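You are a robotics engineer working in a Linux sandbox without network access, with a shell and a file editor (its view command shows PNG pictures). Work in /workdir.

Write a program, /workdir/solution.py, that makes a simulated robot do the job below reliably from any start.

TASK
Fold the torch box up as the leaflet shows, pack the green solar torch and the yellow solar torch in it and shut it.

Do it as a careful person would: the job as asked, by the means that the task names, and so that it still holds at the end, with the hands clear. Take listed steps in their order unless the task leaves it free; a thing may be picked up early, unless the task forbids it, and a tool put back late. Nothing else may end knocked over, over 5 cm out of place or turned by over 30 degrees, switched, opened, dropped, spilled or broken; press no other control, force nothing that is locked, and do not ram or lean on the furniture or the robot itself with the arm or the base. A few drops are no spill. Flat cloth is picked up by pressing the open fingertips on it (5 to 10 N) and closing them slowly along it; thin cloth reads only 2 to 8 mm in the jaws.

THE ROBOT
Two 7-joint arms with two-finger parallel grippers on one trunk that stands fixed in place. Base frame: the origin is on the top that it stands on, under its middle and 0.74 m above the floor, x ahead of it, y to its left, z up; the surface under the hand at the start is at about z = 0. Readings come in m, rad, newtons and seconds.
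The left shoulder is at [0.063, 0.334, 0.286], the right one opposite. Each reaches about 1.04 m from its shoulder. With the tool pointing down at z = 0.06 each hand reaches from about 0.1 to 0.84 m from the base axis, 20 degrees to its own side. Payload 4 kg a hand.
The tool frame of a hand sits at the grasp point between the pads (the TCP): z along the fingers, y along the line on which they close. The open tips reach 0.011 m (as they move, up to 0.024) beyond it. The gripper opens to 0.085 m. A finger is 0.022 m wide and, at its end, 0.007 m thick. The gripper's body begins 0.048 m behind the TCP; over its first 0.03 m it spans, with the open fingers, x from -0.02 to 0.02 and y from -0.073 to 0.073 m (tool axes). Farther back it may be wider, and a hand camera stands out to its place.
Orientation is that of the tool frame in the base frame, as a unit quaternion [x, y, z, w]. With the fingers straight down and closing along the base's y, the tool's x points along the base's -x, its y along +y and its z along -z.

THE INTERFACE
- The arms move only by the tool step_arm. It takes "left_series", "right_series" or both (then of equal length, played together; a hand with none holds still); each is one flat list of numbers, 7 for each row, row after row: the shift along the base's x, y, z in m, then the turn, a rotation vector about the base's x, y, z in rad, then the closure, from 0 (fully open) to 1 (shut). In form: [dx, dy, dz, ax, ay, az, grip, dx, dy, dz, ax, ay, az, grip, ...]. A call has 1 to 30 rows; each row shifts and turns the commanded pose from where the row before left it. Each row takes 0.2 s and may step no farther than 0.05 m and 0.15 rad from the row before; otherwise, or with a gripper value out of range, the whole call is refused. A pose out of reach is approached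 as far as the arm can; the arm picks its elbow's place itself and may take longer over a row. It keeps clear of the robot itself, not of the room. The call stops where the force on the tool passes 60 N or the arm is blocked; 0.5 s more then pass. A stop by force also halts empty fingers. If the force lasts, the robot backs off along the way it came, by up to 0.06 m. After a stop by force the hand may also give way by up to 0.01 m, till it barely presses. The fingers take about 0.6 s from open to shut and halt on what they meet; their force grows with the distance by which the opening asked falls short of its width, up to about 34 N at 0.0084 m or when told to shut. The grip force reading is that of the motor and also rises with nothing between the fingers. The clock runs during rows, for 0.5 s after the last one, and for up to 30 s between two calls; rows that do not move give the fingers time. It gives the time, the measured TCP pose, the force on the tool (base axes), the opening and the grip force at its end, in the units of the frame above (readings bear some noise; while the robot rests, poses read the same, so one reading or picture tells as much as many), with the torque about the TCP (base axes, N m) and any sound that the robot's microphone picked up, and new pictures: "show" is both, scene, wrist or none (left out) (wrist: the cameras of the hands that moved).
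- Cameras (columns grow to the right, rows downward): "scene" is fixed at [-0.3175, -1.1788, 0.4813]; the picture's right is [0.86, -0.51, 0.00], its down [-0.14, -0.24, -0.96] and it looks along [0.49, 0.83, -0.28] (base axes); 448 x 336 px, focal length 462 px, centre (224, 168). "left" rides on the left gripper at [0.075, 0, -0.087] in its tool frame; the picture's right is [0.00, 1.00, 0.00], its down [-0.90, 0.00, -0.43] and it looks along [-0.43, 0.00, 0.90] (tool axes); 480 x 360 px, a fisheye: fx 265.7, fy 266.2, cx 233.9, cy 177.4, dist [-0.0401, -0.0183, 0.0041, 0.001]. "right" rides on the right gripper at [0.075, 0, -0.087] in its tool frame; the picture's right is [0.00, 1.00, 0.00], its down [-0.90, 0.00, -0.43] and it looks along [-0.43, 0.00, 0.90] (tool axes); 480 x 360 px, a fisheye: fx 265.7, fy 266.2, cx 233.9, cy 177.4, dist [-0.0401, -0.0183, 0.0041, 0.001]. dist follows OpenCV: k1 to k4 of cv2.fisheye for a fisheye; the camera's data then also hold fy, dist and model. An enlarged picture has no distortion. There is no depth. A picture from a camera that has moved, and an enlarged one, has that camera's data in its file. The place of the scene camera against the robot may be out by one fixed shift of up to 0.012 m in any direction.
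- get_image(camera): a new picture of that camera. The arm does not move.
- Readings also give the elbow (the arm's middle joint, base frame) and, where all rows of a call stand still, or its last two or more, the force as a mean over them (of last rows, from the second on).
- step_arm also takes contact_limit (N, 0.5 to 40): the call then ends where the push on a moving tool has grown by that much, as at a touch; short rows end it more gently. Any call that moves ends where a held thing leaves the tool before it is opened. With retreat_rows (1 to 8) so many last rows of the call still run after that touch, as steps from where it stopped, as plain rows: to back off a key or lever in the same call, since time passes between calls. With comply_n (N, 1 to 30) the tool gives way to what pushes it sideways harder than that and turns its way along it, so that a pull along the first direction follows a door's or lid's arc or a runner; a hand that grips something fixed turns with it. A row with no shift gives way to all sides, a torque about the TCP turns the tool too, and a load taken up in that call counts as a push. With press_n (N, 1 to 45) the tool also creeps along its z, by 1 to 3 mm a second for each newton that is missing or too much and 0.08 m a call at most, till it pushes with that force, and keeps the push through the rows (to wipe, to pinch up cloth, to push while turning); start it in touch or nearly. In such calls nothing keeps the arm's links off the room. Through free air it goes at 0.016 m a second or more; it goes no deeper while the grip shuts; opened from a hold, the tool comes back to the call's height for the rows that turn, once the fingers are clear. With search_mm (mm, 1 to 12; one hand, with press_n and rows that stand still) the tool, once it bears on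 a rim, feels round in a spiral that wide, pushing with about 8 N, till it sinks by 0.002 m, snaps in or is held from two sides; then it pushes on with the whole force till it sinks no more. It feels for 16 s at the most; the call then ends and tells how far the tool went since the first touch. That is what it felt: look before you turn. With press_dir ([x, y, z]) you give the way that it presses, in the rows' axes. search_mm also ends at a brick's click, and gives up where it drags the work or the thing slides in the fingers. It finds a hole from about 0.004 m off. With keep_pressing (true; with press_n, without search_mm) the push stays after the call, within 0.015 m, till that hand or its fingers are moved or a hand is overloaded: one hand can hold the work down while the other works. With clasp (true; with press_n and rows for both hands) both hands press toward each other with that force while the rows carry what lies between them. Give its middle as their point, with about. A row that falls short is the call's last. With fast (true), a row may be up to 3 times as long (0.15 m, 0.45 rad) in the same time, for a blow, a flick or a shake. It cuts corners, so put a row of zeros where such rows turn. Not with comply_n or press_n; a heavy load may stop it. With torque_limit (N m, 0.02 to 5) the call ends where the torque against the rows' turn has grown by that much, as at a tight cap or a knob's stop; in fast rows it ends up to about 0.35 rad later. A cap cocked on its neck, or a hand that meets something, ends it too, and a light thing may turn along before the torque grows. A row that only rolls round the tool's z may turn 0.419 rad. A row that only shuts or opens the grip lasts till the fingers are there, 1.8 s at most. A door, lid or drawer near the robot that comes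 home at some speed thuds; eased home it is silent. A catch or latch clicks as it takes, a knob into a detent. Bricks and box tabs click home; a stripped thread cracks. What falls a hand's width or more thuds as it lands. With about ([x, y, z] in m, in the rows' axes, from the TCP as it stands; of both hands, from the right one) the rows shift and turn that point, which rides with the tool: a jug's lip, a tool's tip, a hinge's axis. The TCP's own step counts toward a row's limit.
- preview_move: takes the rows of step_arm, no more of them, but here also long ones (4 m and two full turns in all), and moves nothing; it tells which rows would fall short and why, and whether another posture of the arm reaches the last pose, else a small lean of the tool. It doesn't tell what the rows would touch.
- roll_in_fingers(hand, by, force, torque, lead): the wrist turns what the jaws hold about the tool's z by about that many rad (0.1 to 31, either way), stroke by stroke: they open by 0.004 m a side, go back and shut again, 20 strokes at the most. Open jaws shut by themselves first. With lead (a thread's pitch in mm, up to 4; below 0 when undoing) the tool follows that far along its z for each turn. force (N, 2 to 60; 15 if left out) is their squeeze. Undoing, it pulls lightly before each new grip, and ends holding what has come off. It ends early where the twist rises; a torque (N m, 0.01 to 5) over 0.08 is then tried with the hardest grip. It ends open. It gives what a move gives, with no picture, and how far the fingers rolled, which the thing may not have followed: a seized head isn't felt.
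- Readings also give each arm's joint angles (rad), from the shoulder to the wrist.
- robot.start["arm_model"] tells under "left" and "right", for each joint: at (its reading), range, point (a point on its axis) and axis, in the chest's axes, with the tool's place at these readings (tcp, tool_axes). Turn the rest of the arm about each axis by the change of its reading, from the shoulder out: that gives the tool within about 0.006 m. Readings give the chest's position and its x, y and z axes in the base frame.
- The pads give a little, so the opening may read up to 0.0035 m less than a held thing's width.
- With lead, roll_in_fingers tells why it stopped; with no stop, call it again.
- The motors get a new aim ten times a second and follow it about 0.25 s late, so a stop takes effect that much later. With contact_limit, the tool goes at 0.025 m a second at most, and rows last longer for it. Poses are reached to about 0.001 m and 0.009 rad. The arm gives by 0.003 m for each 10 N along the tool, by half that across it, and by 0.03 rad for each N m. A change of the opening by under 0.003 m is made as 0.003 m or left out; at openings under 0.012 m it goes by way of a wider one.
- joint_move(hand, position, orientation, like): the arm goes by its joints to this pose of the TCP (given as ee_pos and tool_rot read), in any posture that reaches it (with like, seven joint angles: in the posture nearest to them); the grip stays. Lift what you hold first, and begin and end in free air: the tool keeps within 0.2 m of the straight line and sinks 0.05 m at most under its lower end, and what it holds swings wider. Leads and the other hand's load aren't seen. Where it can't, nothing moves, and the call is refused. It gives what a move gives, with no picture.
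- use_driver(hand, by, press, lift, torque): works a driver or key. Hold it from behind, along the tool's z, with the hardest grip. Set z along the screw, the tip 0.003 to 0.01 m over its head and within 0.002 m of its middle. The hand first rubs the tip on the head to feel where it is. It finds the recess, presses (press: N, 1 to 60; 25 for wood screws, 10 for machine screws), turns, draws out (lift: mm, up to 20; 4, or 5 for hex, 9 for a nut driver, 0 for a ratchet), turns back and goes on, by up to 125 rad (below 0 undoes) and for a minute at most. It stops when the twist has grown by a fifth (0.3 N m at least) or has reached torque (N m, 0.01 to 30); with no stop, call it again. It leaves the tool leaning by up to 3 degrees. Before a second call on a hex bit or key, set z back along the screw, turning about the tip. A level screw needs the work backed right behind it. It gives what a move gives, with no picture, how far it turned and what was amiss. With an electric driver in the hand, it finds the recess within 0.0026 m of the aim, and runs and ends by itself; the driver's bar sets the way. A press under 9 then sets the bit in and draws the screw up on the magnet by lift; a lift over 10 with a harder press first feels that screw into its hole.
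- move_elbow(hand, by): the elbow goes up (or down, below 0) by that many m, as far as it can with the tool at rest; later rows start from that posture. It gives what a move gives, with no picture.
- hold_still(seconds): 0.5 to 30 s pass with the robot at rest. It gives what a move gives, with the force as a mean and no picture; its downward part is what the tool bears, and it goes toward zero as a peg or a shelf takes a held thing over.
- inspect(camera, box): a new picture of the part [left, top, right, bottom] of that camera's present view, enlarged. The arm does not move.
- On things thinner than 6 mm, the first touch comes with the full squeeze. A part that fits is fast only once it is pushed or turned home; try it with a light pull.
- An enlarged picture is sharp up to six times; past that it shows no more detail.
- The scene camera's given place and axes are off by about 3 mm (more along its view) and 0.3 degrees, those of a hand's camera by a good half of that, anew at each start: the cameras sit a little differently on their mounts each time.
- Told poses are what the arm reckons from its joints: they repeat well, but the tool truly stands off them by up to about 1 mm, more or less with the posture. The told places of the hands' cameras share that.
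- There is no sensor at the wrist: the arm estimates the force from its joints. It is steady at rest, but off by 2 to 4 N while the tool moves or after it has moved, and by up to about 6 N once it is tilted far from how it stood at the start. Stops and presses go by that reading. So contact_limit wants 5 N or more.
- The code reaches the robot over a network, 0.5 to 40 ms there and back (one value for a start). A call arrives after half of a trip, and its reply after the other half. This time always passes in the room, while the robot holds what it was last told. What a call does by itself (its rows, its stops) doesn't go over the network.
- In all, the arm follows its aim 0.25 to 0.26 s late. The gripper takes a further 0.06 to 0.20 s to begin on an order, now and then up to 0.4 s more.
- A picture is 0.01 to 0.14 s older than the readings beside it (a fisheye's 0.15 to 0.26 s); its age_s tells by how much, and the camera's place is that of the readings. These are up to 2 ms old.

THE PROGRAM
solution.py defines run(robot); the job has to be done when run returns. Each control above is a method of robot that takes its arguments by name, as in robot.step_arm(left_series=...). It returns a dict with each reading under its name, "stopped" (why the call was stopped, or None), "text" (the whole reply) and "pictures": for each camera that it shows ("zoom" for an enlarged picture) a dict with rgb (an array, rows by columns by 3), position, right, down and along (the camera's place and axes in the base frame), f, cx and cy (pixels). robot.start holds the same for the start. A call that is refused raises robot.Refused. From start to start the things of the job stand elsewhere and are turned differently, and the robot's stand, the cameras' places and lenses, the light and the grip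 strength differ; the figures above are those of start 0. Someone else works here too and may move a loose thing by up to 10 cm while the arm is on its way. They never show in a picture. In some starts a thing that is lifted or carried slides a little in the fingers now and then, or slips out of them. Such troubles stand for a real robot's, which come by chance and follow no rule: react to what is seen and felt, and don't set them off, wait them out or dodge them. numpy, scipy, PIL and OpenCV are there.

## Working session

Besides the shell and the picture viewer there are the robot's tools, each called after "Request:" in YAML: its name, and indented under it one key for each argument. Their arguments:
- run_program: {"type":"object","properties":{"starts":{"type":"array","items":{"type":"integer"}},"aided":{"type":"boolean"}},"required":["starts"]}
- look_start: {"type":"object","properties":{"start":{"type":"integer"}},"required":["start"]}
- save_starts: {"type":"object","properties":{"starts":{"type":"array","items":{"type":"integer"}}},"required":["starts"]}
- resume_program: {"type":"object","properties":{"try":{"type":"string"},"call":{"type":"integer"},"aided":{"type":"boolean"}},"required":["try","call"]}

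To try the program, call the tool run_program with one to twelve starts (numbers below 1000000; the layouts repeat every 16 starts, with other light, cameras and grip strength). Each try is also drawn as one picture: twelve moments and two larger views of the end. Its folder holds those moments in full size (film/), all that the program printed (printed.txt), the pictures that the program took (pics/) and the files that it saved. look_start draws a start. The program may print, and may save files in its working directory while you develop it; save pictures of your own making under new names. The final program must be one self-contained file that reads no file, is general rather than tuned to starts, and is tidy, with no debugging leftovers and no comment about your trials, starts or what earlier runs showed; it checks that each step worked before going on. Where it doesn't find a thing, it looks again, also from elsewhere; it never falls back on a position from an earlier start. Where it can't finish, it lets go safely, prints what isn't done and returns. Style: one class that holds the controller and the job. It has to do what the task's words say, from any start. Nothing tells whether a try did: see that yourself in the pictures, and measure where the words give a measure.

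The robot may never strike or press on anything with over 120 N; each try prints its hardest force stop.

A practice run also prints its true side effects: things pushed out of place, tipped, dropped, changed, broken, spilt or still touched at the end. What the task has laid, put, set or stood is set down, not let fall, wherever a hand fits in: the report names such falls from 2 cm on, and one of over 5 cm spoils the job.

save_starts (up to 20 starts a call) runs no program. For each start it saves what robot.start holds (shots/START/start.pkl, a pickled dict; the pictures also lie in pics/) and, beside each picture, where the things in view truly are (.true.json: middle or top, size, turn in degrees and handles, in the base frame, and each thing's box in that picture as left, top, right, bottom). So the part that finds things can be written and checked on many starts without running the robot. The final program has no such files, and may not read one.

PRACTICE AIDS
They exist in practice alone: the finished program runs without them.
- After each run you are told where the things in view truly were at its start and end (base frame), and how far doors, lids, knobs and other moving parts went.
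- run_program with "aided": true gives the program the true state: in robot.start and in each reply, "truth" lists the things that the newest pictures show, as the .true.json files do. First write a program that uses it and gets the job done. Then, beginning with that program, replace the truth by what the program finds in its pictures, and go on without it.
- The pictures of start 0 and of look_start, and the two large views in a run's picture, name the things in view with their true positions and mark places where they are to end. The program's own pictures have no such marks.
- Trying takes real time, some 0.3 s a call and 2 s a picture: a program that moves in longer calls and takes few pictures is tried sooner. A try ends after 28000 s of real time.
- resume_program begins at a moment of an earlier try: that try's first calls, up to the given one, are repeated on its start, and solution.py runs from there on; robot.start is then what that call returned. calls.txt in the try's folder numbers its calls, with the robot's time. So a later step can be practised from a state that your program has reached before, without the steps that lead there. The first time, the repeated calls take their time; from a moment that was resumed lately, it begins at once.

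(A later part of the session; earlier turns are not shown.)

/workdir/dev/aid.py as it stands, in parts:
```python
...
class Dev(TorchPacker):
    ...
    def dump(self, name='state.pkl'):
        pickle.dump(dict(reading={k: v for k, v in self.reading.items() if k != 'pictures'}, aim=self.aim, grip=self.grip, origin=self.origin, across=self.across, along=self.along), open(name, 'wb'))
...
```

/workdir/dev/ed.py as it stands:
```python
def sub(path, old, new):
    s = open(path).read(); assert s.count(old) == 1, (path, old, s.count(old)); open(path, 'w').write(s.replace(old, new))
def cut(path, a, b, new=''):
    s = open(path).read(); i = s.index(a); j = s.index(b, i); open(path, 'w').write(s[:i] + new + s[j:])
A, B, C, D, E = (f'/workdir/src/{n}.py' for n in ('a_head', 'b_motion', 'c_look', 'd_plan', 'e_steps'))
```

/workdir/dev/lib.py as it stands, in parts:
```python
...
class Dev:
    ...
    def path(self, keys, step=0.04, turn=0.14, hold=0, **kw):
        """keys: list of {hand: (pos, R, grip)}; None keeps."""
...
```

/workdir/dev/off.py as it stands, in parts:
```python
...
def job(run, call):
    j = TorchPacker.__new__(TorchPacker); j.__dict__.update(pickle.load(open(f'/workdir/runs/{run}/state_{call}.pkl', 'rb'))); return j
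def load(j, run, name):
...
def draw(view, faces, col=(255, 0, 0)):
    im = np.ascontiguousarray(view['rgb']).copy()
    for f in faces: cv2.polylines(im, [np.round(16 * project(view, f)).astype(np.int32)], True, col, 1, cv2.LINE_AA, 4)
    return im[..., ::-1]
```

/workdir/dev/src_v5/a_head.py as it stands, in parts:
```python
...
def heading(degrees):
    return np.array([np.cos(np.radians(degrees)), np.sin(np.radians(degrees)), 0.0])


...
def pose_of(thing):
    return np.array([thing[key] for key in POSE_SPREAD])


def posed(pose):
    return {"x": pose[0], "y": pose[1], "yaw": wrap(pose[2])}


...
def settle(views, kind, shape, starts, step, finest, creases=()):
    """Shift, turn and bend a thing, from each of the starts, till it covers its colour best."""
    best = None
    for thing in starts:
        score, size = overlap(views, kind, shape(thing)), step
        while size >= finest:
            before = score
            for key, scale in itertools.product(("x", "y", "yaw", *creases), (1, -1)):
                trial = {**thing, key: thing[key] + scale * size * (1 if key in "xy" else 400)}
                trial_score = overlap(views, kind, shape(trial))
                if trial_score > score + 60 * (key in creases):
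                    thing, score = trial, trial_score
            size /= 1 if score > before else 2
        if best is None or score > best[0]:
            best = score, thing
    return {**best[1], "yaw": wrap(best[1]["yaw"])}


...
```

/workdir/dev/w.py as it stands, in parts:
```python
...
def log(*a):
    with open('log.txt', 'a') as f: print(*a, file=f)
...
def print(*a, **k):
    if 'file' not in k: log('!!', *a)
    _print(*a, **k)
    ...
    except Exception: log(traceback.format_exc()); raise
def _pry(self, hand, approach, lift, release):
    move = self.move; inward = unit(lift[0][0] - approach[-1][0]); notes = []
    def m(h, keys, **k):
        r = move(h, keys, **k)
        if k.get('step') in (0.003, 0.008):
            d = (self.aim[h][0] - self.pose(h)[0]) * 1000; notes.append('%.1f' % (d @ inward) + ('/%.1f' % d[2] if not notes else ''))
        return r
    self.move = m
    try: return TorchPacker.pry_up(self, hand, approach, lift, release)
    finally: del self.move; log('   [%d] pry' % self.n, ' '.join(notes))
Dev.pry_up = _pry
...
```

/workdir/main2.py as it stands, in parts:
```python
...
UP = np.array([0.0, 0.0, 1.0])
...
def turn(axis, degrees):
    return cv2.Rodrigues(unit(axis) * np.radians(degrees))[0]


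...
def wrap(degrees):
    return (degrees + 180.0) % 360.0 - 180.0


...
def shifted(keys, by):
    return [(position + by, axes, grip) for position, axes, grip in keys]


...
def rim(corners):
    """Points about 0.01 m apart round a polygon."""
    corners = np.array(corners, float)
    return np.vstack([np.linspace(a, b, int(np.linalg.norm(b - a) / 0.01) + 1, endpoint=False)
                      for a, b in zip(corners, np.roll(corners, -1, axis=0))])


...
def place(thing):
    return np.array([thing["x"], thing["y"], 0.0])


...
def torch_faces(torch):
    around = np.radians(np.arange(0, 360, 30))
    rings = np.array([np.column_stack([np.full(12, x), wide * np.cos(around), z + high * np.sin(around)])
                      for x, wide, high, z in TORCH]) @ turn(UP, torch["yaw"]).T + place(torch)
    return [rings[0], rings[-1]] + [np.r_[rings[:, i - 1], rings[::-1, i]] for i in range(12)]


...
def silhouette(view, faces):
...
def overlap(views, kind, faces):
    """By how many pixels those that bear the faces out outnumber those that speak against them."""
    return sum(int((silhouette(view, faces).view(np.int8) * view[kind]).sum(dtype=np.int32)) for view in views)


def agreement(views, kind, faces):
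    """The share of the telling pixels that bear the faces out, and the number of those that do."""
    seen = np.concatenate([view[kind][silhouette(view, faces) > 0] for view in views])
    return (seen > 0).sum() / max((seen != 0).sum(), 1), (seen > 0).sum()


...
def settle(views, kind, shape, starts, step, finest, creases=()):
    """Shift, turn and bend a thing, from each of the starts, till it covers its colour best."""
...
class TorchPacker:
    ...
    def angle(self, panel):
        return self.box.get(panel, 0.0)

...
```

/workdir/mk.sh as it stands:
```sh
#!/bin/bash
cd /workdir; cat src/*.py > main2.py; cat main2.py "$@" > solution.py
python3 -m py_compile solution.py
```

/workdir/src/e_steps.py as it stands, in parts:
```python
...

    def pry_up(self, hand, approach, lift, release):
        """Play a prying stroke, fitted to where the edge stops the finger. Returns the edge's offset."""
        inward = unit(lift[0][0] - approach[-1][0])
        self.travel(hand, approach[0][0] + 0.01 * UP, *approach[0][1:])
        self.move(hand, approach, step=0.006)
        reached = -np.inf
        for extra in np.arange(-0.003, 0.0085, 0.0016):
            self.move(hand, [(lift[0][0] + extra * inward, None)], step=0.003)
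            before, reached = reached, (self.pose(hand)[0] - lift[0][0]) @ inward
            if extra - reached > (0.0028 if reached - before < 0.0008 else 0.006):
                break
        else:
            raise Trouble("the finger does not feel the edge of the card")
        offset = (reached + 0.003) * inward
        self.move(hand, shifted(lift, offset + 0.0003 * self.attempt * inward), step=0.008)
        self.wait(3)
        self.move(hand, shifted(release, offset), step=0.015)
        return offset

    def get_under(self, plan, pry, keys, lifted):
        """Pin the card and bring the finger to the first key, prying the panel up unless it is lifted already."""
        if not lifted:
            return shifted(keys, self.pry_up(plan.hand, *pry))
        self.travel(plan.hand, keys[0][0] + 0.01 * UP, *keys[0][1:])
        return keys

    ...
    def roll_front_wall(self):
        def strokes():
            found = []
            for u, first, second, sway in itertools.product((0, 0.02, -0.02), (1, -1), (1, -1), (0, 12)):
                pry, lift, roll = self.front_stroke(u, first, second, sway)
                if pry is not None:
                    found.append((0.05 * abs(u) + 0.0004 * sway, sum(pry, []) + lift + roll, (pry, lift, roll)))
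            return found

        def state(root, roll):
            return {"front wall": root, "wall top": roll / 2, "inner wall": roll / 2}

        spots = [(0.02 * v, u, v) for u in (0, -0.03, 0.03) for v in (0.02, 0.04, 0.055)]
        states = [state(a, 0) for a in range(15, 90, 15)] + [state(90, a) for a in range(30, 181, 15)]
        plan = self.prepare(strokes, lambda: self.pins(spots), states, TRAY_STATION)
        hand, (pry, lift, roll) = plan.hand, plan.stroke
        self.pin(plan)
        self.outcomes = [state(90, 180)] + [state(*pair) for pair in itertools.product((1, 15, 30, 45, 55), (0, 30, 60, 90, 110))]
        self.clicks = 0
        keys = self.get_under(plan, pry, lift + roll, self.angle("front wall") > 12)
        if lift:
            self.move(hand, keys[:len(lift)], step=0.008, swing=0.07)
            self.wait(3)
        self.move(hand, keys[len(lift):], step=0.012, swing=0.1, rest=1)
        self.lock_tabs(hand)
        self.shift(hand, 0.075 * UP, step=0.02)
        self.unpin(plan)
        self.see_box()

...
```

```bash
cd /workdir && PYTHONPATH=dev python3 - <<'E'
from ed import *
sub(E,'''    def pry_up(self, hand, approach, lift, release):
        """Play a prying stroke, fitted to where the edge stops the finger. Returns the edge's offset."""''','''    def pry_up(self, hand, approach, lift, release, bite):
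        """Play a prying stroke, fitted to where the edge stops the finger and by a bite beyond. Returns the edge's offset."""''')
sub(E,'offset + 0.0003 * self.attempt * inward','offset + bite * inward')
sub(E,'''    def get_under(self, plan, pry, keys, lifted):
        """Pin the card and bring the finger to the first key, prying the panel up unless it is lifted already."""
        if not lifted:
            return shifted(keys, self.pry_up(plan.hand, *pry))''','''    def get_under(self, plan, pry, keys, lifted, bite=0.0):
        """Bring the finger under a panel, prying that up unless it is lifted already. Returns the keys, fitted to its edge."""
        if not lifted:
            return shifted(keys, self.pry_up(plan.hand, *pry, bite + 0.0003 * self.attempt))''')
sub(E,'self.angle("front wall") > 12)','self.angle("front wall") > 12, 0.0004)')
sub('/workdir/dev/w.py','def _pry(self, hand, approach, lift, release):','def _pry(self, hand, approach, lift, release, bite):')
sub('/workdir/dev/w.py','pry_up(self, hand, approach, lift, release)\n    finally','pry_up(self, hand, approach, lift, release, bite)\n    finally')
E
cat runs/*/printed.txt | grep -i "while trying\|not done" | sed 's/[0-9.]\+/N/g' | cut -c1-150 | sort | uniq -c | sort -rn | head -40; grep -l "not where it was\|slipped" runs/*/printed.txt
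```

```text
     12 While trying to roll the front wall into its slots: there is no clear way for the left handN
     10 While trying to shut the lid: the box does not look as it shouldN
      6 While trying to pack the second torch: the robot refused joint_move: it found no way there; nothing movedN
      6 While trying to pack the second torch: the right hand was short of its aimN
      6 While trying to fold the right front ear in: the box does not look as it shouldN
      4 While trying to raise the left side: there is no place where the hands can do thisN
      4 Not done: the robot could not roll the front wall into its slots, and the steps after that are leftN
      3 While trying to shut the lid: the flap does not go inN
      3 While trying to raise the left side: the left hand was short of its aimN
      3 While trying to raise the back wall: the torches are not both in sightN
      3 While trying to raise the back wall: the left hand was stopped in row N (left hand): the force on the tool passed its limit at N N (the readings are f
      3 While trying to raise the back wall: the finger does not feel the edge of the cardN
      2 While trying to shut the lid: something is in the way of the right handN
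      2 While trying to shut the lid: something is in the way of the left handN
      2 While trying to roll the front wall into its slots: the right hand was stopped in row N (right hand): the held thing left the tool; the commanded pose
      2 While trying to roll the front wall into its slots: the box does not look as it shouldN
      2 While trying to raise the back wall: the left hand was short of its aimN
      2 Not done: the robot could not shut the lid, and the steps after that are leftN
      2 Not done: the robot could not raise the back wall, and the steps after that are leftN
      2 Not done: the robot could not pack the second torch, and the steps after that are leftN
      1 While trying to shut the lid: the left hand was stopped in row N (left hand): the force on the tool passed its limit at N N (the readings are from aft
      1 While trying to raise the right side: the finger does not feel the edge of the cardN
      1 While trying to raise the right side: the card is not pinnedN
      1 While trying to raise the left side: the right hand was stopped in row N (right hand): the held thing left the tool; the commanded pose is now the mea
      1 While trying to raise the left side: the right hand was short of its aimN
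      1 While trying to pack the second torch: the torch is not where it wasN
      1 While trying to crease the right wing: the right hand was short of its aimN
      1 Not done: the robot could not raise the left side, and the steps after that are leftN
      1 Not done: the robot could not fold the right front ear in, and the steps after that are leftN
runs/049_start16/printed.txt
runs/059_start25/printed.txt
```

```bash
cd /workdir && grep -h "not where it was\|slipped" runs/049_start16/printed.txt runs/059_start25/printed.txt; grep -B3 -A4 "not where it was\|slipped" runs/059_start25/log.txt runs/049_start16/log.txt | cut -c1-220; echo; grep -h "grasp" runs/0[6-8]*/log.txt | sed 's/.*local err//' | tr -d '[]' | awk 'NF==3{printf "%d,%d ",$1,$2}'; cat runs/084_start171/log.txt | grep -v twist | cut -c1-150 | tail -32
```

```text
While trying to pack the second torch: the torch is not where it was.
the box is not where it was
runs/049_start16/log.txt-  #516 grasp left w=42.0 [0.54  0.271 0.029] local err [-3.   0.8  0. ]
runs/049_start16/log.txt-  #526 see1 (0.244,-0.117,0.8) err(-0.1,-1.8,-0.2) tilt 0 ag 0.972 st 0.018 F4
runs/049_start16/log.txt-506-526 pack the first torch:  tries 1 t=1321
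runs/049_start16/log.txt:!! While trying to pack the second torch: the torch is not where it was.
runs/049_start16/log.txt-  #540 see1 (0.244,-0.114,0.9) err(0.0,0.6,-0.1) tilt 0 rs=91/90 ag 0.974 st 0.028 F3
runs/049_start16/log.txt-  #556 grasp right w=42.0 [ 0.248 -0.461  0.029] local err [-0.6 -0.4  0. ]
runs/049_start16/log.txt-   [561] stop: stopped in row 3 (right hand): the force on the tool changed by as much as was asked; the commanded pose now l
runs/049_start16/log.txt-  #567 see1 (0.244,-0.115,0.9) err(0.1,0.3,-0.1) tilt 0 flap=53/56 ag 0.961 st 0.031 F4

-1,0 -4,0 -2,0 -3,0 -2,0 -4,0 -2,0 -2,0 -3,0 0,-1 0,0 -2,0 0,1 -2,-1 -3,0 -1,0 -1,0 -1,0 -2,0 -2,0 -1,0 0,0 -3,1 -1,1 -3,0 -3,-1 -3,0 -2,1 -6,0 -3,0 -3,0 -2,0 -2,0 -8,0 -4,0 -7,1 0,0 -7,-1 -8,-2 -5,0 -1,0 -2,0 -6,0 -2,0 -8,0 -2,0 -3,-1 -2,1 -1,0 -2,0 -2,0 -2,0 -5,0 -8,0 -3,0 -3,0 -2,0 -8,0 -3,0 -2,1 0,0 -2,0 -2,0 -2,1 -1,0 -2,0 -4,0 -2,-1 -1,0 0,0 -4,0 -1,0 0,-1 -6,0 0,0 -1,0 -3,-1 -2,0 -2,1 -4,0 -4,-2 -3,0 -11,0 -3,0 -1,0 -8,0 0,0 -7,0 -3,0 183-242 fold the left front ear in: l30 tries 1 t=538
  #267 see1 (0.276,-0.048,-176.0) err(0.2,-0.1,-0.0) tilt 0 rfe=87/88 ag 0.983 st 0.000 F4
242-267 fold the right front ear in: r23 tries 1 t=596
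   [288] pry 0.7/-1.8 2.2 3.7 -0.2
  #314 see1 (0.277,-0.048,-176.2) err(1.5,-1.0,-0.2) tilt 0 lfe=87/88 ag 0.982 st 0.000 F21
   [343] pry 2.8/-1.6 2.6 4.1 -0.1
   [352] heard: click, click
  #363 see1 (0.277,-0.046,-175.9) err(0.5,1.0,0.1) tilt 0 fw=90/90 wt=90/87 iw=90/92 rfe=87/90 lfe=87/90 ag 0.983 st 0.000 F16
267-363 roll the front wall into its slots: l18 tries 2 t=784
   [369] pin 10N lean 0
   [377] pry 1.4/-1.7 2.9 3.5
  #388 see1 (0.278,-0.047,-175.8) err(1.6,-0.9,0.2) tilt 0 flap=56/56 ag 0.980 st 0.000 F11
363-388 crease the flap: r30 tries 1 t=838
   [395] pin 9N lean 25
   [406] pry -0.8/0.9 0.6 2.2 3.6 2.9
  #422 see1 (0.276,-0.046,-175.7) err(0.4,1.0,0.3) tilt 0 flap=54/56 lw=94/94 ag 0.982 st 0.000 F9
388-422 crease the left wing: r30 tries 1 t=905
  #444 see1 (0.245,0.145,-180.1) err(1.0,1.1,-0.1) tilt 0 ag 0.979 st 0.000 F3
   [472] pry 2.8/-1.8 2.5 2.9 4.5 4.9
  #485 see1 (0.246,0.144,179.9) err(0.9,0.1,-0.1) tilt 0 rw=94/94 ag 0.980 st 0.000 F24
422-485 crease the right wing: l27 tries 1 t=1030
  #522 see1 (0.245,0.145,179.4) err(1.0,0.4,-0.6) tilt 0 wt=90/84 iw=90/95 bw=31/34 lid=8/6 rbe=87/86 lw=90/90 lbe=87/87 ag 0.995 st 0.000 F16
485-522 raise the back wall: r16 tries 1 t=1119
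  #533 grasp right w=42.1 [ 0.245 -0.547  0.029] local err [-1.8 -0.   0. ]
  #548 see1 (0.244,0.149,179.6) err(-0.0,1.3,-0.4) tilt 0 ag 0.981 st 0.000 F4
522-548 pack the first torch: l22 tries 1 t=1184
  #560 grasp right w=42.1 [ 0.245 -0.66   0.029] local err [-3. -1.  0.]
  #577 see1 (0.244,0.149,179.6) err(-0.1,1.4,-0.4) tilt 0 bw=29/33 lid=10/6 ag 0.959 st 0.000 F3
548-577 pack the second torch:  tries 1 t=1247
  #615 see1 (0.246,0.150,179.5) err(0.9,0.5,-0.5) tilt 0 bw=90/90 lid=92/90 flap=88/90 rbe=87/90 lbe=87/90 ag 0.982 st 0.000 F4
577-615 shut the lid: l23 tries 1 t=1363
!! The box is folded, packed and shut.grep: runs/059_start25/log.txt: No such file or directory
```

```bash
cd /workdir && grep "survey\|grasp" runs/049_start16/log.txt | cut -c1-260; ls runs/049_start16 | head -30; grep -h "survey\|grasp" runs/072_start160/log.txt runs/061_start32/log.txt runs/044_start16/log.txt | cut -c1-260; grep -n "grasp" runs/0[6-8]*/log.txt | grep "err \[ *-\([6-9]\|1[0-9]\)" | cut -c1-150
```

```text
  #516 grasp left w=42.0 [0.54  0.271 0.029] local err [-3.   0.8  0. ]
  #556 grasp right w=42.0 [ 0.248 -0.461  0.029] local err [-0.6 -0.4  0. ]
calls.txt
film
film.png
log.txt
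pics
printed.txt
solution.py
state_452.pkl
state_476.pkl
state_506.pkl
state_526.pkl
state_567.pkl
#43 survey (0.173,-0.157,10.3) err(-1.1,0.3,0.3) tilt 0 table [ 0.293 -0.146  0.   ] torches [array([  0.264,   0.235, -22.5  ]), array([ 0.259, -0.455, 18.   ])] leaflet [ 0.383  0.123  0.413 -0.295]
  #106 grasp left w=42.1 [0.246 0.241 0.029] local err [-6.6 -0.3  0. ]
  #647 grasp left w=42.1 [0.54  0.251 0.029] local err [-2.5  0.8 -0. ]
  #670 grasp right w=42.1 [ 0.24  -0.464  0.029] local err [-8.9  0.2  0. ]
#37 survey (0.175,-0.158,10.6) err(0.6,-0.9,0.6) tilt 0 table [ 0.293 -0.15   0.   ] torches [array([  0.264,   0.233, -22.5  ]), array([ 0.263, -0.456, 16.5  ])] leaflet [ 0.382  0.122  0.412 -0.297]
  #118 grasp left w=42.0 [0.249 0.239 0.029] local err [-3.2 -0.1  0. ]
  #464 grasp left w=42.0 [0.54  0.248 0.029] local err [-2.   0.2  0. ]
  #482 grasp right w=42.0 [ 0.245 -0.464  0.029] local err [-4.4 -0.6  0. ]
#37 survey (0.174,-0.156,10.5) err(-0.5,1.1,0.5) tilt 0 table [ 0.293 -0.146  0.   ] torches [array([  0.266,   0.234, -24.   ]), array([ 0.261, -0.455, 19.5  ])] leaflet [ 0.38   0.123  0.416 -0.295]
  #201 grasp left w=42.0 [0.244 0.241 0.029] local err [-8.2 -0.2  0. ]
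runs/062_start36/log.txt:37:  #478 grasp left w=42.0 [0.202 0.66  0.029] local err [-6.5  0.9  0. ]
runs/066_start24/log.txt:9:  #139 grasp left w=42.3 [ 0.068 -0.217  0.029] local err [-8.5  0.9  0. ]
runs/068_start24/log.txt:77:  #258 grasp left w=42.3 [ 0.067 -0.217  0.029] local err [-7.1  1.2  0. ]
runs/068_start24/log.txt:137:  #501 grasp left w=41.7 [0.061 0.476 0.029] local err [-7.  -1.2 -0. ]
runs/070_start24/log.txt:4:  #95 grasp left w=44.4 [ 0.067 -0.218  0.033] local err [-8.  -2.4  3.6]
runs/072_start160/log.txt:5:  #106 grasp left w=42.1 [0.246 0.241 0.029] local err [-6.6 -0.3  0. ]
runs/072_start160/log.txt:46:  #670 grasp right w=42.1 [ 0.24  -0.464  0.029] local err [-8.9  0.2  0. ]
runs/072_start163/log.txt:9:  #167 grasp left w=41.5 [0.211 0.307 0.029] local err [-8.9 -0.   0. ]
runs/072_start164/log.txt:37:  #463 grasp left w=42.0 [0.201 0.66  0.029] local err [-8.   0.2  0. ]
runs/084_start168/log.txt:30:  #323 grasp left w=41.7 [0.058 0.474 0.029] local err [-6.3  0.7  0. ]
runs/084_start174/log.txt:7:  #124 grasp left w=42.0 [0.211 0.353 0.029] local err [-11.   -0.4   0. ]
runs/086_start168/log.txt:1:  #323 grasp left w=42.0 [0.06  0.473 0.029] local err [-8.5  0.2  0. ]
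runs/087_start168/log.txt:65:  #814 grasp left w=41.7 [0.06  0.475 0.029] local err [-7.4  0.2  0. ]
```

```bash
cd /workdir && cat dev/off.py | head -40; ls runs/084_start174/pics | head -30 | tr '\n' ' '; sed -n 115,126p runs/084_start174/calls.txt | cut -c1-120; sed -n 662,671p runs/072_start160/calls.txt | cut -c1-100; ls runs/072_start160/pics | tail -30 | tr '\n' ' '
```

```text
import pickle, sys, time, json, os
sys.path.insert(0,'/workdir')
from main2 import *
np.set_printoptions(precision=3, suppress=True, linewidth=200)
def job(run, call):
    j = TorchPacker.__new__(TorchPacker); j.__dict__.update(pickle.load(open(f'/workdir/runs/{run}/state_{call}.pkl', 'rb'))); return j
def load(j, run, name):
    p = json.load(open(f'/workdir/runs/{run}/pics/{name}.json')); rgb = cv2.imread(f'/workdir/runs/{run}/pics/{name}.png')[..., ::-1]; hand = name.split('_')[1]
    view = remounted({"hand": hand, "position": np.array(p["position"]), "dist": list(p["dist"]), "axes": np.column_stack([p["right"], p["down"], p["along"]]), "centre": np.array([p["cx"], p["cy"]]), "focal": np.array([p["f"], p["fy"]])}, j.mount[hand])
    cam = j.camera[hand]; axes = view['axes'] @ cam['axes'].T; pos = view['position'] - axes @ cam['position']
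    own = j.shape(hand, [(pos, axes, 1.0)])[0][0]
    screen = np.vstack([np.vstack([j.fixtures(), own[:ARM_BALLS]]) + [0, 0, 0, 0.008], own[ARM_BALLS + 3:]])
    h, w = rgb.shape[:2]; pixels = np.stack(np.meshgrid(np.arange(0.5, w, 2), np.arange(0.5, h, 2)), axis=-1)
    covered = hidden(view["position"], rays(view, pixels), screen)
    return {**view, **colour_maps(rgb, covered.repeat(2, 0).repeat(2, 1)[:h, :w]), 'rgb': rgb}
def draw(view, faces, col=(255, 0, 0)):
    im = np.ascontiguousarray(view['rgb']).copy()
    for f in faces: cv2.polylines(im, [np.round(16 * project(view, f)).astype(np.int32)], True, col, 1, cv2.LINE_AA, 4)
    return im[..., ::-1]
000_left.json 000_left.png 000_right.json 000_right.png 000_scene.json 000_scene.png 010_left.json 010_left.png 014_left.json 014_left.png 020_left.json 020_left.png 024_left.json 024_left.png 028_left.json 028_left.png 037_right.json 037_right.png 041_right.json 041_right.png 047_right.json 047_right.png 051_right.json 051_right.png 055_right.json 055_right.png 063_right.json 063_right.png 082_right.json 082_right.png 115 257.5 s step_arm
116 258.6 s move_elbow
117 259.8 s step_arm
118 260.9 s move_elbow
119 262.2 s step_arm
120 263.5 s move_elbow
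121 264.4 s step_arm
122 264.4 s get_image
123 267.9 s step_arm
124 269.8 s step_arm
125 270.7 s step_arm
126 275.5 s step_arm
662 1415.7 s move_elbow
663 1416.7 s step_arm
664 1418.2 s move_elbow
665 1420.9 s step_arm
666 1422.3 s step_arm
667 1423.2 s step_arm
668 1423.2 s get_image
669 1426.8 s step_arm
670 1429.2 s step_arm
671 1430.1 s step_arm
557_left.json 557_left.png 572_right.json 572_right.png 606_left.json 606_left.png 610_left.json 610_left.png 621_left.json 621_left.png 625_left.json 625_left.png 658_right.json 658_right.png 663_right.json 663_right.png 693_right.json 693_right.png 703_left.json 703_left.png 716_left.json 716_left.png 727_right.json 727_right.png 745_right.json 745_right.png 748_right.json 748_right.png 773_right.json 773_right.png 
```

```bash
cd /workdir && grep -n get_image runs/072_start160/calls.txt | tail -15 | tr '\n' ';'; echo; ls runs/084_start174/pics | grep png | sed -n 14,22p | tr '\n' ' '; grep get_image runs/084_start174/calls.txt | sed -n 11,19p | tr '\n' ';'; cat runs/084_start174/pics/082_right.json | head -c 600; ls runs/084_start174/*.pkl runs/072_start160/*.pkl | tr '\n' ' '
```

```text
503:503 1083.4 s get_image;518:518 1107.9 s get_image;551:551 1170.3 s get_image;555:555 1179.0 s get_image;565:565 1197.2 s get_image;569:569 1205.6 s get_image;601:601 1271.6 s get_image;606:606 1281.3 s get_image;635:635 1356.8 s get_image;645:645 1376.8 s get_image;657:657 1407.5 s get_image;668:668 1423.2 s get_image;686:686 1453.5 s get_image;689:689 1460.1 s get_image;713:713 1530.5 s get_image;
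063_right.png 082_right.png 088_right.png 139_left.png 149_left.png 169_right.png 184_left.png 193_left.png 197_left.png 49 117.0 s get_image;65 145.3 s get_image;70 156.0 s get_image;113 245.3 s get_image;122 264.4 s get_image;139 299.9 s get_image;153 322.7 s get_image;161 341.9 s get_image;165 350.8 s get_image;{"position": [0.0796, -0.1177, 0.3913], "right": [-0.001, 1.0, -0.0064], "down": [0.9652, 0.0026, 0.2617], "along": [0.2617, -0.006, -0.9652], "f": 265.7, "cx": 233.9, "cy": 177.4, "fy": 266.2, "dist": [-0.0401, -0.0183, 0.0041, 0.001], "model": "fisheye", "age_s": 0.251}runs/072_start160/state_190.pkl runs/072_start160/state_217.pkl runs/072_start160/state_258.pkl runs/072_start160/state_273.pkl runs/072_start160/state_325.pkl runs/072_start160/state_422.pkl runs/072_start160/state_43.pkl runs/072_start160/state_488.pkl runs/072_start160/state_551.pkl runs/072_start160/state_601.pkl runs/072_start160/state_635.pkl runs/072_start160/state_657.pkl runs/072_start160/state_686.pkl runs/072_start160/state_93.pkl runs/084_start174/state_113.pkl runs/084_start174/state_198.pkl runs/084_start174/state_225.pkl runs/084_start174/state_267.pkl runs/084_start174/state_282.pkl runs/084_start174/state_322.pkl runs/084_start174/state_427.pkl runs/084_start174/state_43.pkl runs/084_start174/state_455.pkl runs/084_start174/state_486.pkl runs/084_start174/state_553.pkl runs/084_start174/state_601.pkl runs/084_start174/state_626.pkl runs/084_start174/state_653.pkl 
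```

```bash
cd /workdir && export OMP_NUM_THREADS=1 OPENBLAS_NUM_THREADS=1 && ./mk.sh && cat > dev/tg.py <<'E'
import sys,glob,re
sys.path.insert(0,'/workdir/dev')
from off import *
cases=[]
for f in sorted(glob.glob('/workdir/runs/0*/log.txt')):
    run=f.split('/')[3]
    if int(run[:3])<56: continue
    L=open(f).read()
    if 'survey' not in L: continue
    gi=[int(l.split()[0]) for l in open(f.replace('log','calls')) if 'get_image' in l]
    pics=sorted((p.split('/')[-1][:-4] for p in glob.glob(f'/workdir/runs/{run}/pics/*.png') if '/000_' not in p), key=lambda s:int(s.split('_')[0]))
    if len(pics)!=len(gi): print('skip',run,len(pics),len(gi)); continue
    states=sorted(int(p.split('_')[-1][:-4]) for p in glob.glob(f'/workdir/runs/{run}/state_*.pkl'))
    for m in re.finditer(r'#(\d+) grasp (\w+) w=\S+ \[(.*?)\] local err \[(.*?)\]',L):
        n=int(m[1]); pos=np.array(m[3].split(),float); err=np.array(m[4].split(),float)
        k=max(i for i,c in enumerate(gi) if c<n); j=job(run,max(s for s in states if s<n))
        v=load(j,run,pics[k])
        starts=[{'x':pos[0]+0.014*np.cos(np.radians(a)),'y':pos[1]+0.014*np.sin(np.radians(a)),'yaw':a} for a in range(0,360,30)]
        t=settle([v],'torch',torch_faces,starts,0.008,0.0005)
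        R=turn(UP,t['yaw']); c=pos-R@(err/1000+[-0.014,0,0])
        truth={'x':c[0],'y':c[1],'yaw':t['yaw']}
        cases.append((run,pics[k],v,truth,err))
pickle.dump(cases,open('/tmp/tg.pkl','wb')); print(len(cases))
E
python3 dev/tg.py && python3 - <<'E'
import sys; sys.path.insert(0,'/workdir/dev')
from off import *
C=pickle.load(open('/tmp/tg.pkl','rb')); C.sort(key=lambda c:c[4][0])
ims=[]
for run,p,v,t,e in C[:4]+C[-2:]:
    print(run,p,e); a=draw(v,torch_faces(t)[:2]); m=np.repeat((v['torch'][...,None].astype(int)+1)*127,3,2).astype(np.uint8)
    ims.append(np.vstack([a[:300,80:400],draw({**v,'rgb':m},torch_faces(t)[:2])[:300,80:400]]))
cv2.imwrite('/tmp/a.png',np.hstack(ims))
E
```

```text
102
084_start174 149_left [-11.   -0.4   0. ]
072_start160 727_right [-8.9  0.2  0. ]
072_start163 199_left [-8.9 -0.   0. ]
066_start24 166_left [-8.5  0.9  0. ]
061_start42 054_right [ 0.4 -1.7  0. ]
061_start42 541_right [0.5 1.  0. ]
```

View /tmp/a.png

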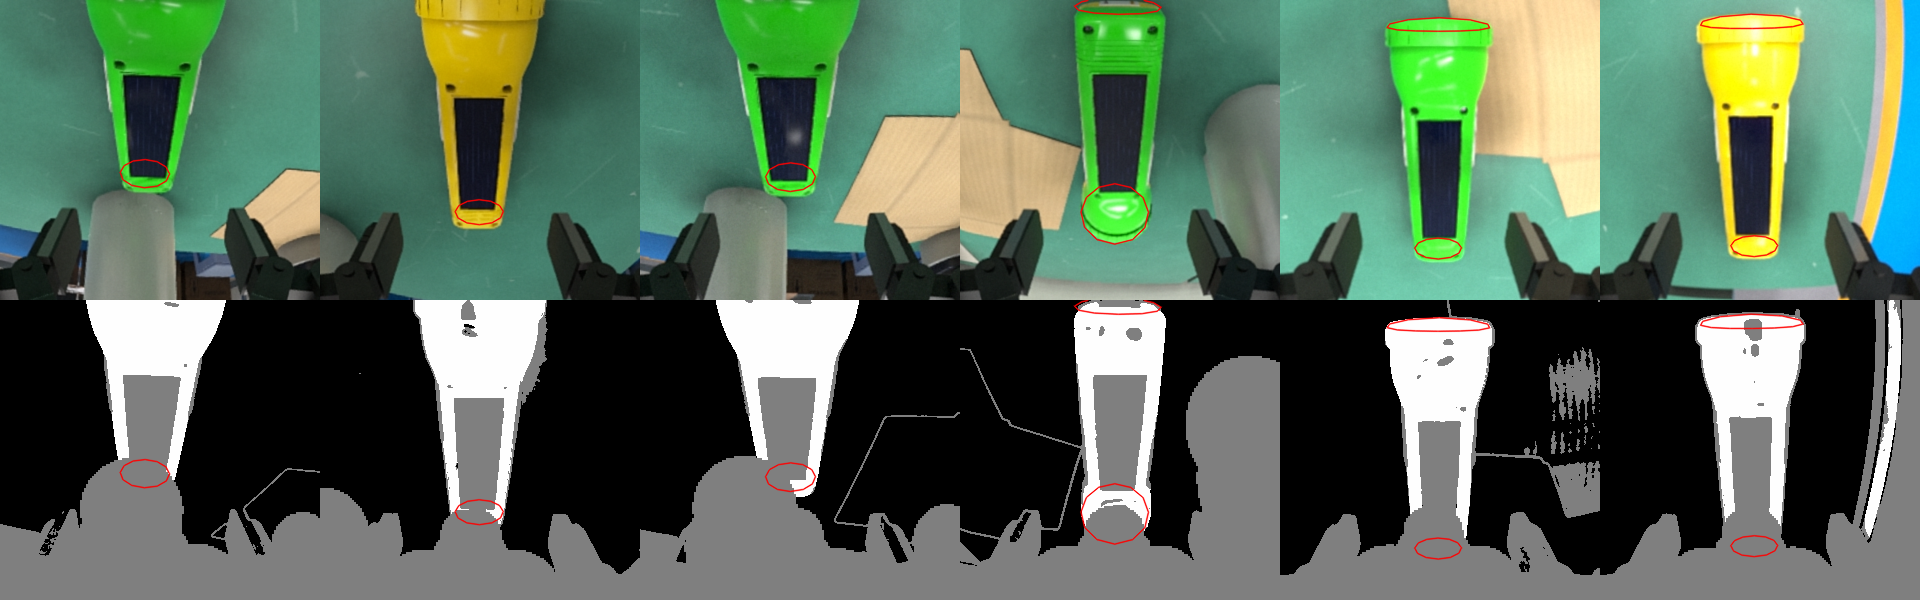

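```bash
cd /workdir && export OMP_NUM_THREADS=1 OPENBLAS_NUM_THREADS=1 && cat > /tmp/f.py <<'E'
import sys; sys.path.insert(0,'/workdir/dev')
from off import *
import main2
C=pickle.load(open('/tmp/tg.pkl','rb'))
def score(T):
    main2.TORCH=T; return sum(overlap([v],'torch',torch_faces(t)) for _,_,v,t,_ in C[::2])
def errs(T):
    main2.TORCH=T; E=[]; rng=np.random.default_rng(0)
    for _,_,v,t,_ in C:
        s=settle([v],'torch',torch_faces,[{'x':t['x']+rng.normal(0,.004),'y':t['y']+rng.normal(0,.004),'yaw':t['yaw']+rng.normal(0,2)}],0.008,0.0005)
        E.append([*((place(s)-place(t))@turn(UP,t['yaw'])*1000)[:2],agreement([v],'torch',torch_faces(s))[0]])
    E=np.array(E); print(E.mean(0),E.std(0),E.min(0),E.max(0))
errs(main2.TORCH)
T=np.array(((-0.0855, 0.020, 0.014, 0.014), (0.036, 0.022, 0.017, 0.025),(0.05,0.027,0.024,0.027),(0.069, 0.029, 0.029, 0.029), (0.0855, 0.030, 0.030, 0.030)))
best=score(T)
for size in (0.002,0.001,0.0005):
    ch=True
    while ch:
        ch=False
        for i in range(len(T)):
            for k in range(4):
                for s in (1,-1):
                    U=T.copy(); U[i,k]+=s*size
                    if k==2 or k==3:
                        if U[i,3]-U[i,2]<-0.001: continue
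                    if k==0 and i in (0,len(T)-1): continue
                    sc=score(U)
                    if sc>best+40: T,best,ch=U,sc,True
    print(size,best,T.round(4).tolist())
errs(T)
E
python3 /tmp/f.py
```

```text
[-2.344  0.049  0.993] [3.404 1.21  0.022] [-11.209  -2.403   0.816] [15.907  3.364  1.   ]
0.002 549988 [[-0.0855, 0.022, 0.014, 0.018], [0.034, 0.024, 0.017, 0.021], [0.05, 0.027, 0.026, 0.029], [0.065, 0.029, 0.029, 0.029], [0.0855, 0.032, 0.022, 0.026]]
0.001 550772 [[-0.0855, 0.021, 0.012, 0.021], [0.034, 0.024, 0.017, 0.021], [0.05, 0.027, 0.026, 0.029], [0.065, 0.029, 0.029, 0.029], [0.0855, 0.032, 0.022, 0.026]]
0.0005 550926 [[-0.0855, 0.021, 0.012, 0.021], [0.034, 0.024, 0.017, 0.0205], [0.0495, 0.027, 0.026, 0.029], [0.065, 0.029, 0.029, 0.029], [0.0855, 0.032, 0.022, 0.026]]
[ 0.603 -0.02   0.989] [4.288 1.086 0.027] [-7.005 -2.869  0.823] [19.913  2.741  1.   ]
```

```bash
cd /workdir && export OMP_NUM_THREADS=1 OPENBLAS_NUM_THREADS=1 && cat > /tmp/f.py <<'E'
import sys; sys.path.insert(0,'/workdir/dev')
from off import *
import main2
C=pickle.load(open('/tmp/tg.pkl','rb'))
for _,_,v,t,_ in C:
    hsv = cv2.cvtColor(cv2.GaussianBlur(v['rgb'].astype(np.float32) / 255, (0, 0), 0.7), cv2.COLOR_RGB2HSV)
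    hue,colour,light=hsv.transpose(2,0,1)
    v['panel']=((light<0.25)&(v['torch']==0)).astype(np.int8)-(v['torch']!=0)
    v['hsv']=hsv
P=np.array([-0.061,0.031,0.013,0.036,0.04])
def pf(t,P_=None):
    a,b,w,z0,z1=P if P_ is None else P_
    return [rim([(a,w,z0),(b,w,z1),(b,-w,z1),(a,-w,z0)])@turn(UP,t['yaw']).T+place(t)]
def score(P): return sum(overlap([v],'panel',pf(t,P)) for _,_,v,t,_ in C)
best=score(P)
for size in (0.002,0.001,0.0005):
    ch=True
    while ch:
        ch=False
        for i in range(5):
            for s in (1,-1):
                U=P.copy(); U[i]+=s*size; sc=score(U)
                if sc>best: P,best,ch=U,sc,True
print(P*1000)
E=[]; rng=np.random.default_rng(0)
for r,p,v,t,_ in C:
    s=settle([v],'torch',torch_faces,[{'x':t['x']+rng.normal(0,.004),'y':t['y']+rng.normal(0,.004),'yaw':t['yaw']+rng.normal(0,2)}],0.008,0.0005)
    q=settle([v],'panel',pf,[s],0.008,0.0005)
    m=silhouette(v,pf(q))>0
    E.append([*((place(s)-place(t))@turn(UP,t['yaw'])*1000)[:2],*((place(q)-place(t))@turn(UP,t['yaw'])*1000)[:2],wrap(q['yaw']-t['yaw']),*agreement([v],'panel',pf(q)),*np.median(v['hsv'][m],0)])
    if abs(E[-1][0])>10 or abs(E[-1][2])>4 or E[-1][5]<0.9: print(r,p,np.array(E[-1]))
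E=np.array(E); print(E.mean(0),E.std(0),E.min(0),E.max(0),sep='\n')
E
python3 /tmp/f.py
```

```text
[-58.   27.5  12.   35.5  42. ]
072_start161 063_right [  11.441    0.829    0.671    0.754    1.103    0.997 4424.     232.069    0.375    0.178]
072_start161 521_right [  15.907   -0.769   13.84    -1.246    0.984    0.793 3914.     226.519    0.473    0.166]
072_start163 199_left [ -10.012    0.699   -1.48     0.029   -0.974    0.984 4427.     225.92     0.452    0.189]
072_start163 671_right [  -4.062   -1.219   -4.062   -1.219   -0.335    0.989 4414.     229.695    0.284    0.207]
084_start168 366_left [  -7.086   -0.884   -7.086   -0.884    0.037    0.917 2724.     225.166    0.399    0.216]
084_start174 149_left [ -11.209   -2.403   -1.751   -1.67     0.266    0.994 4562.     223.596    0.495    0.166]
[  -2.344    0.049   -0.046    0.06     0.015    0.981 4376.98   228.546    0.418    0.166]
[  3.404   1.21    1.974   1.073   0.732   0.025 420.415   3.247   0.088   0.023]
[ -11.209   -2.403   -7.086   -3.175   -1.941    0.793 2603.     220.507    0.228    0.112]
[  15.907    3.364   13.84     3.068    2.327    1.    5408.     236.93     0.624    0.218]
```

```bash
cd /workdir && export OMP_NUM_THREADS=1 OPENBLAS_NUM_THREADS=1 && PYTHONPATH=dev python3 - <<'E'
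from ed import *
cut(A,'''            for key, scale in itertools.product(("x", "y", "yaw", *creases), (1, -1)):''','''                trial_score =''','''            for key, by in itertools.product((0, 90, "yaw", *creases), (size, -size)):
                trial = {**thing, **({key: thing[key] + 400 * by} if key in thing else
                                     posed(pose_of(thing) + by * heading(thing["yaw"] + key)))}
''')
E
./mk.sh; sed -n '/^def settle/,/^def rem/p' src/a_head.py; python3 /tmp/f.py
```

```text
def settle(views, kind, shape, starts, step, finest, creases=()):
    """Shift, turn and bend a thing, from each of the starts, till it covers its colour best."""
    best = None
    for thing in starts:
        score, size = overlap(views, kind, shape(thing)), step
        while size >= finest:
            before = score
            for key, by in itertools.product((0, 90, "yaw", *creases), (size, -size)):
                trial = {**thing, **({key: thing[key] + 400 * by} if key in thing else
                                     posed(pose_of(thing) + by * heading(thing["yaw"] + key)))}
                trial_score = overlap(views, kind, shape(trial))
                if trial_score > score + 60 * (key in creases):
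                    thing, score = trial, trial_score
            size /= 1 if score > before else 2
        if best is None or score > best[0]:
            best = score, thing
    return {**best[1], "yaw": wrap(best[1]["yaw"])}


def remounted(view, change):
[-58.   27.5  12.   35.5  42. ]
072_start163 199_left [ -11.887    0.454   -1.889    0.214   -1.374    0.987 4411.     225.942    0.451    0.189]
084_start168 366_left [ -11.633   -1.808   -0.113   -0.71    -0.563    0.982 3363.     225.143    0.402    0.208]
084_start174 149_left [ -11.647   -3.739   -2.121   -1.458    0.266    0.992 4554.     223.596    0.495    0.166]
[  -3.093    0.09     0.168    0.087   -0.034    0.985 4409.216  228.549    0.417    0.166]
[  2.769   1.191   1.047   1.071   0.696   0.013 388.956   3.244   0.086   0.023]
[ -11.887   -3.739   -2.356   -2.494   -2.091    0.935 2601.     220.544    0.228    0.111]
[   3.407    2.863    3.045    2.898    1.757    1.    5446.     236.916    0.622    0.22 ]
```

```bash
cd /workdir && python3 - <<'E'
import re,glob,collections
D=collections.defaultdict(list)
for f in sorted(glob.glob('runs/0*/log.txt')):
    m=re.search(r'survey \((\S+?),(\S+?),(\S+?)\).*torches \[array\(\[(.*?)\]\), array\(\[(.*?)\]\)',open(f).read())
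    if m:
        s=int(f.split('start')[1].split('/')[0]); v=[float(m[1]),float(m[2])]+[float(x) for k in (4,5) for x in m[k].split(',')[:2]]
        D[s%16].append((s,v))
import numpy as np
for k in sorted(D):
    V=np.array([v for _,v in D[k]]); print(k,[s for s,_ in D[k]],(1000*np.ptp(V,axis=0)).round())
E
```

```text
0 [16, 32, 160] [2. 2. 2. 2. 4. 1.]
1 [17, 33, 161] [1. 1. 4. 2. 0. 1.]
2 [18, 18, 114, 162] [0. 1. 4. 1. 2. 5.]
3 [19, 19, 131, 163] [3. 2. 2. 3. 2. 3.]
4 [20, 36, 164] [1. 1. 1. 3. 1. 3.]
5 [21, 101, 165] [3. 1. 6. 2. 4. 2.]
6 [22] [0. 0. 0. 0. 0. 0.]
7 [23, 167] [0. 1. 0. 1. 1. 0.]
8 [24, 24, 24, 168] [0. 1. 1. 2. 1. 2.]
9 [25, 41, 41, 169] [2. 2. 3. 2. 1. 2.]
10 [26, 42, 26, 170] [2. 1. 1. 2. 1. 3.]
11 [27, 171] [2. 2. 2. 1. 0. 1.]
12 [28, 44] [2. 1. 1. 3. 2. 2.]
13 [29, 45, 173] [0. 2. 3. 4. 2. 3.]
14 [30, 142, 174] [2. 3. 3. 5. 2. 2.]
15 [31] [0. 0. 0. 0. 0. 0.]
```

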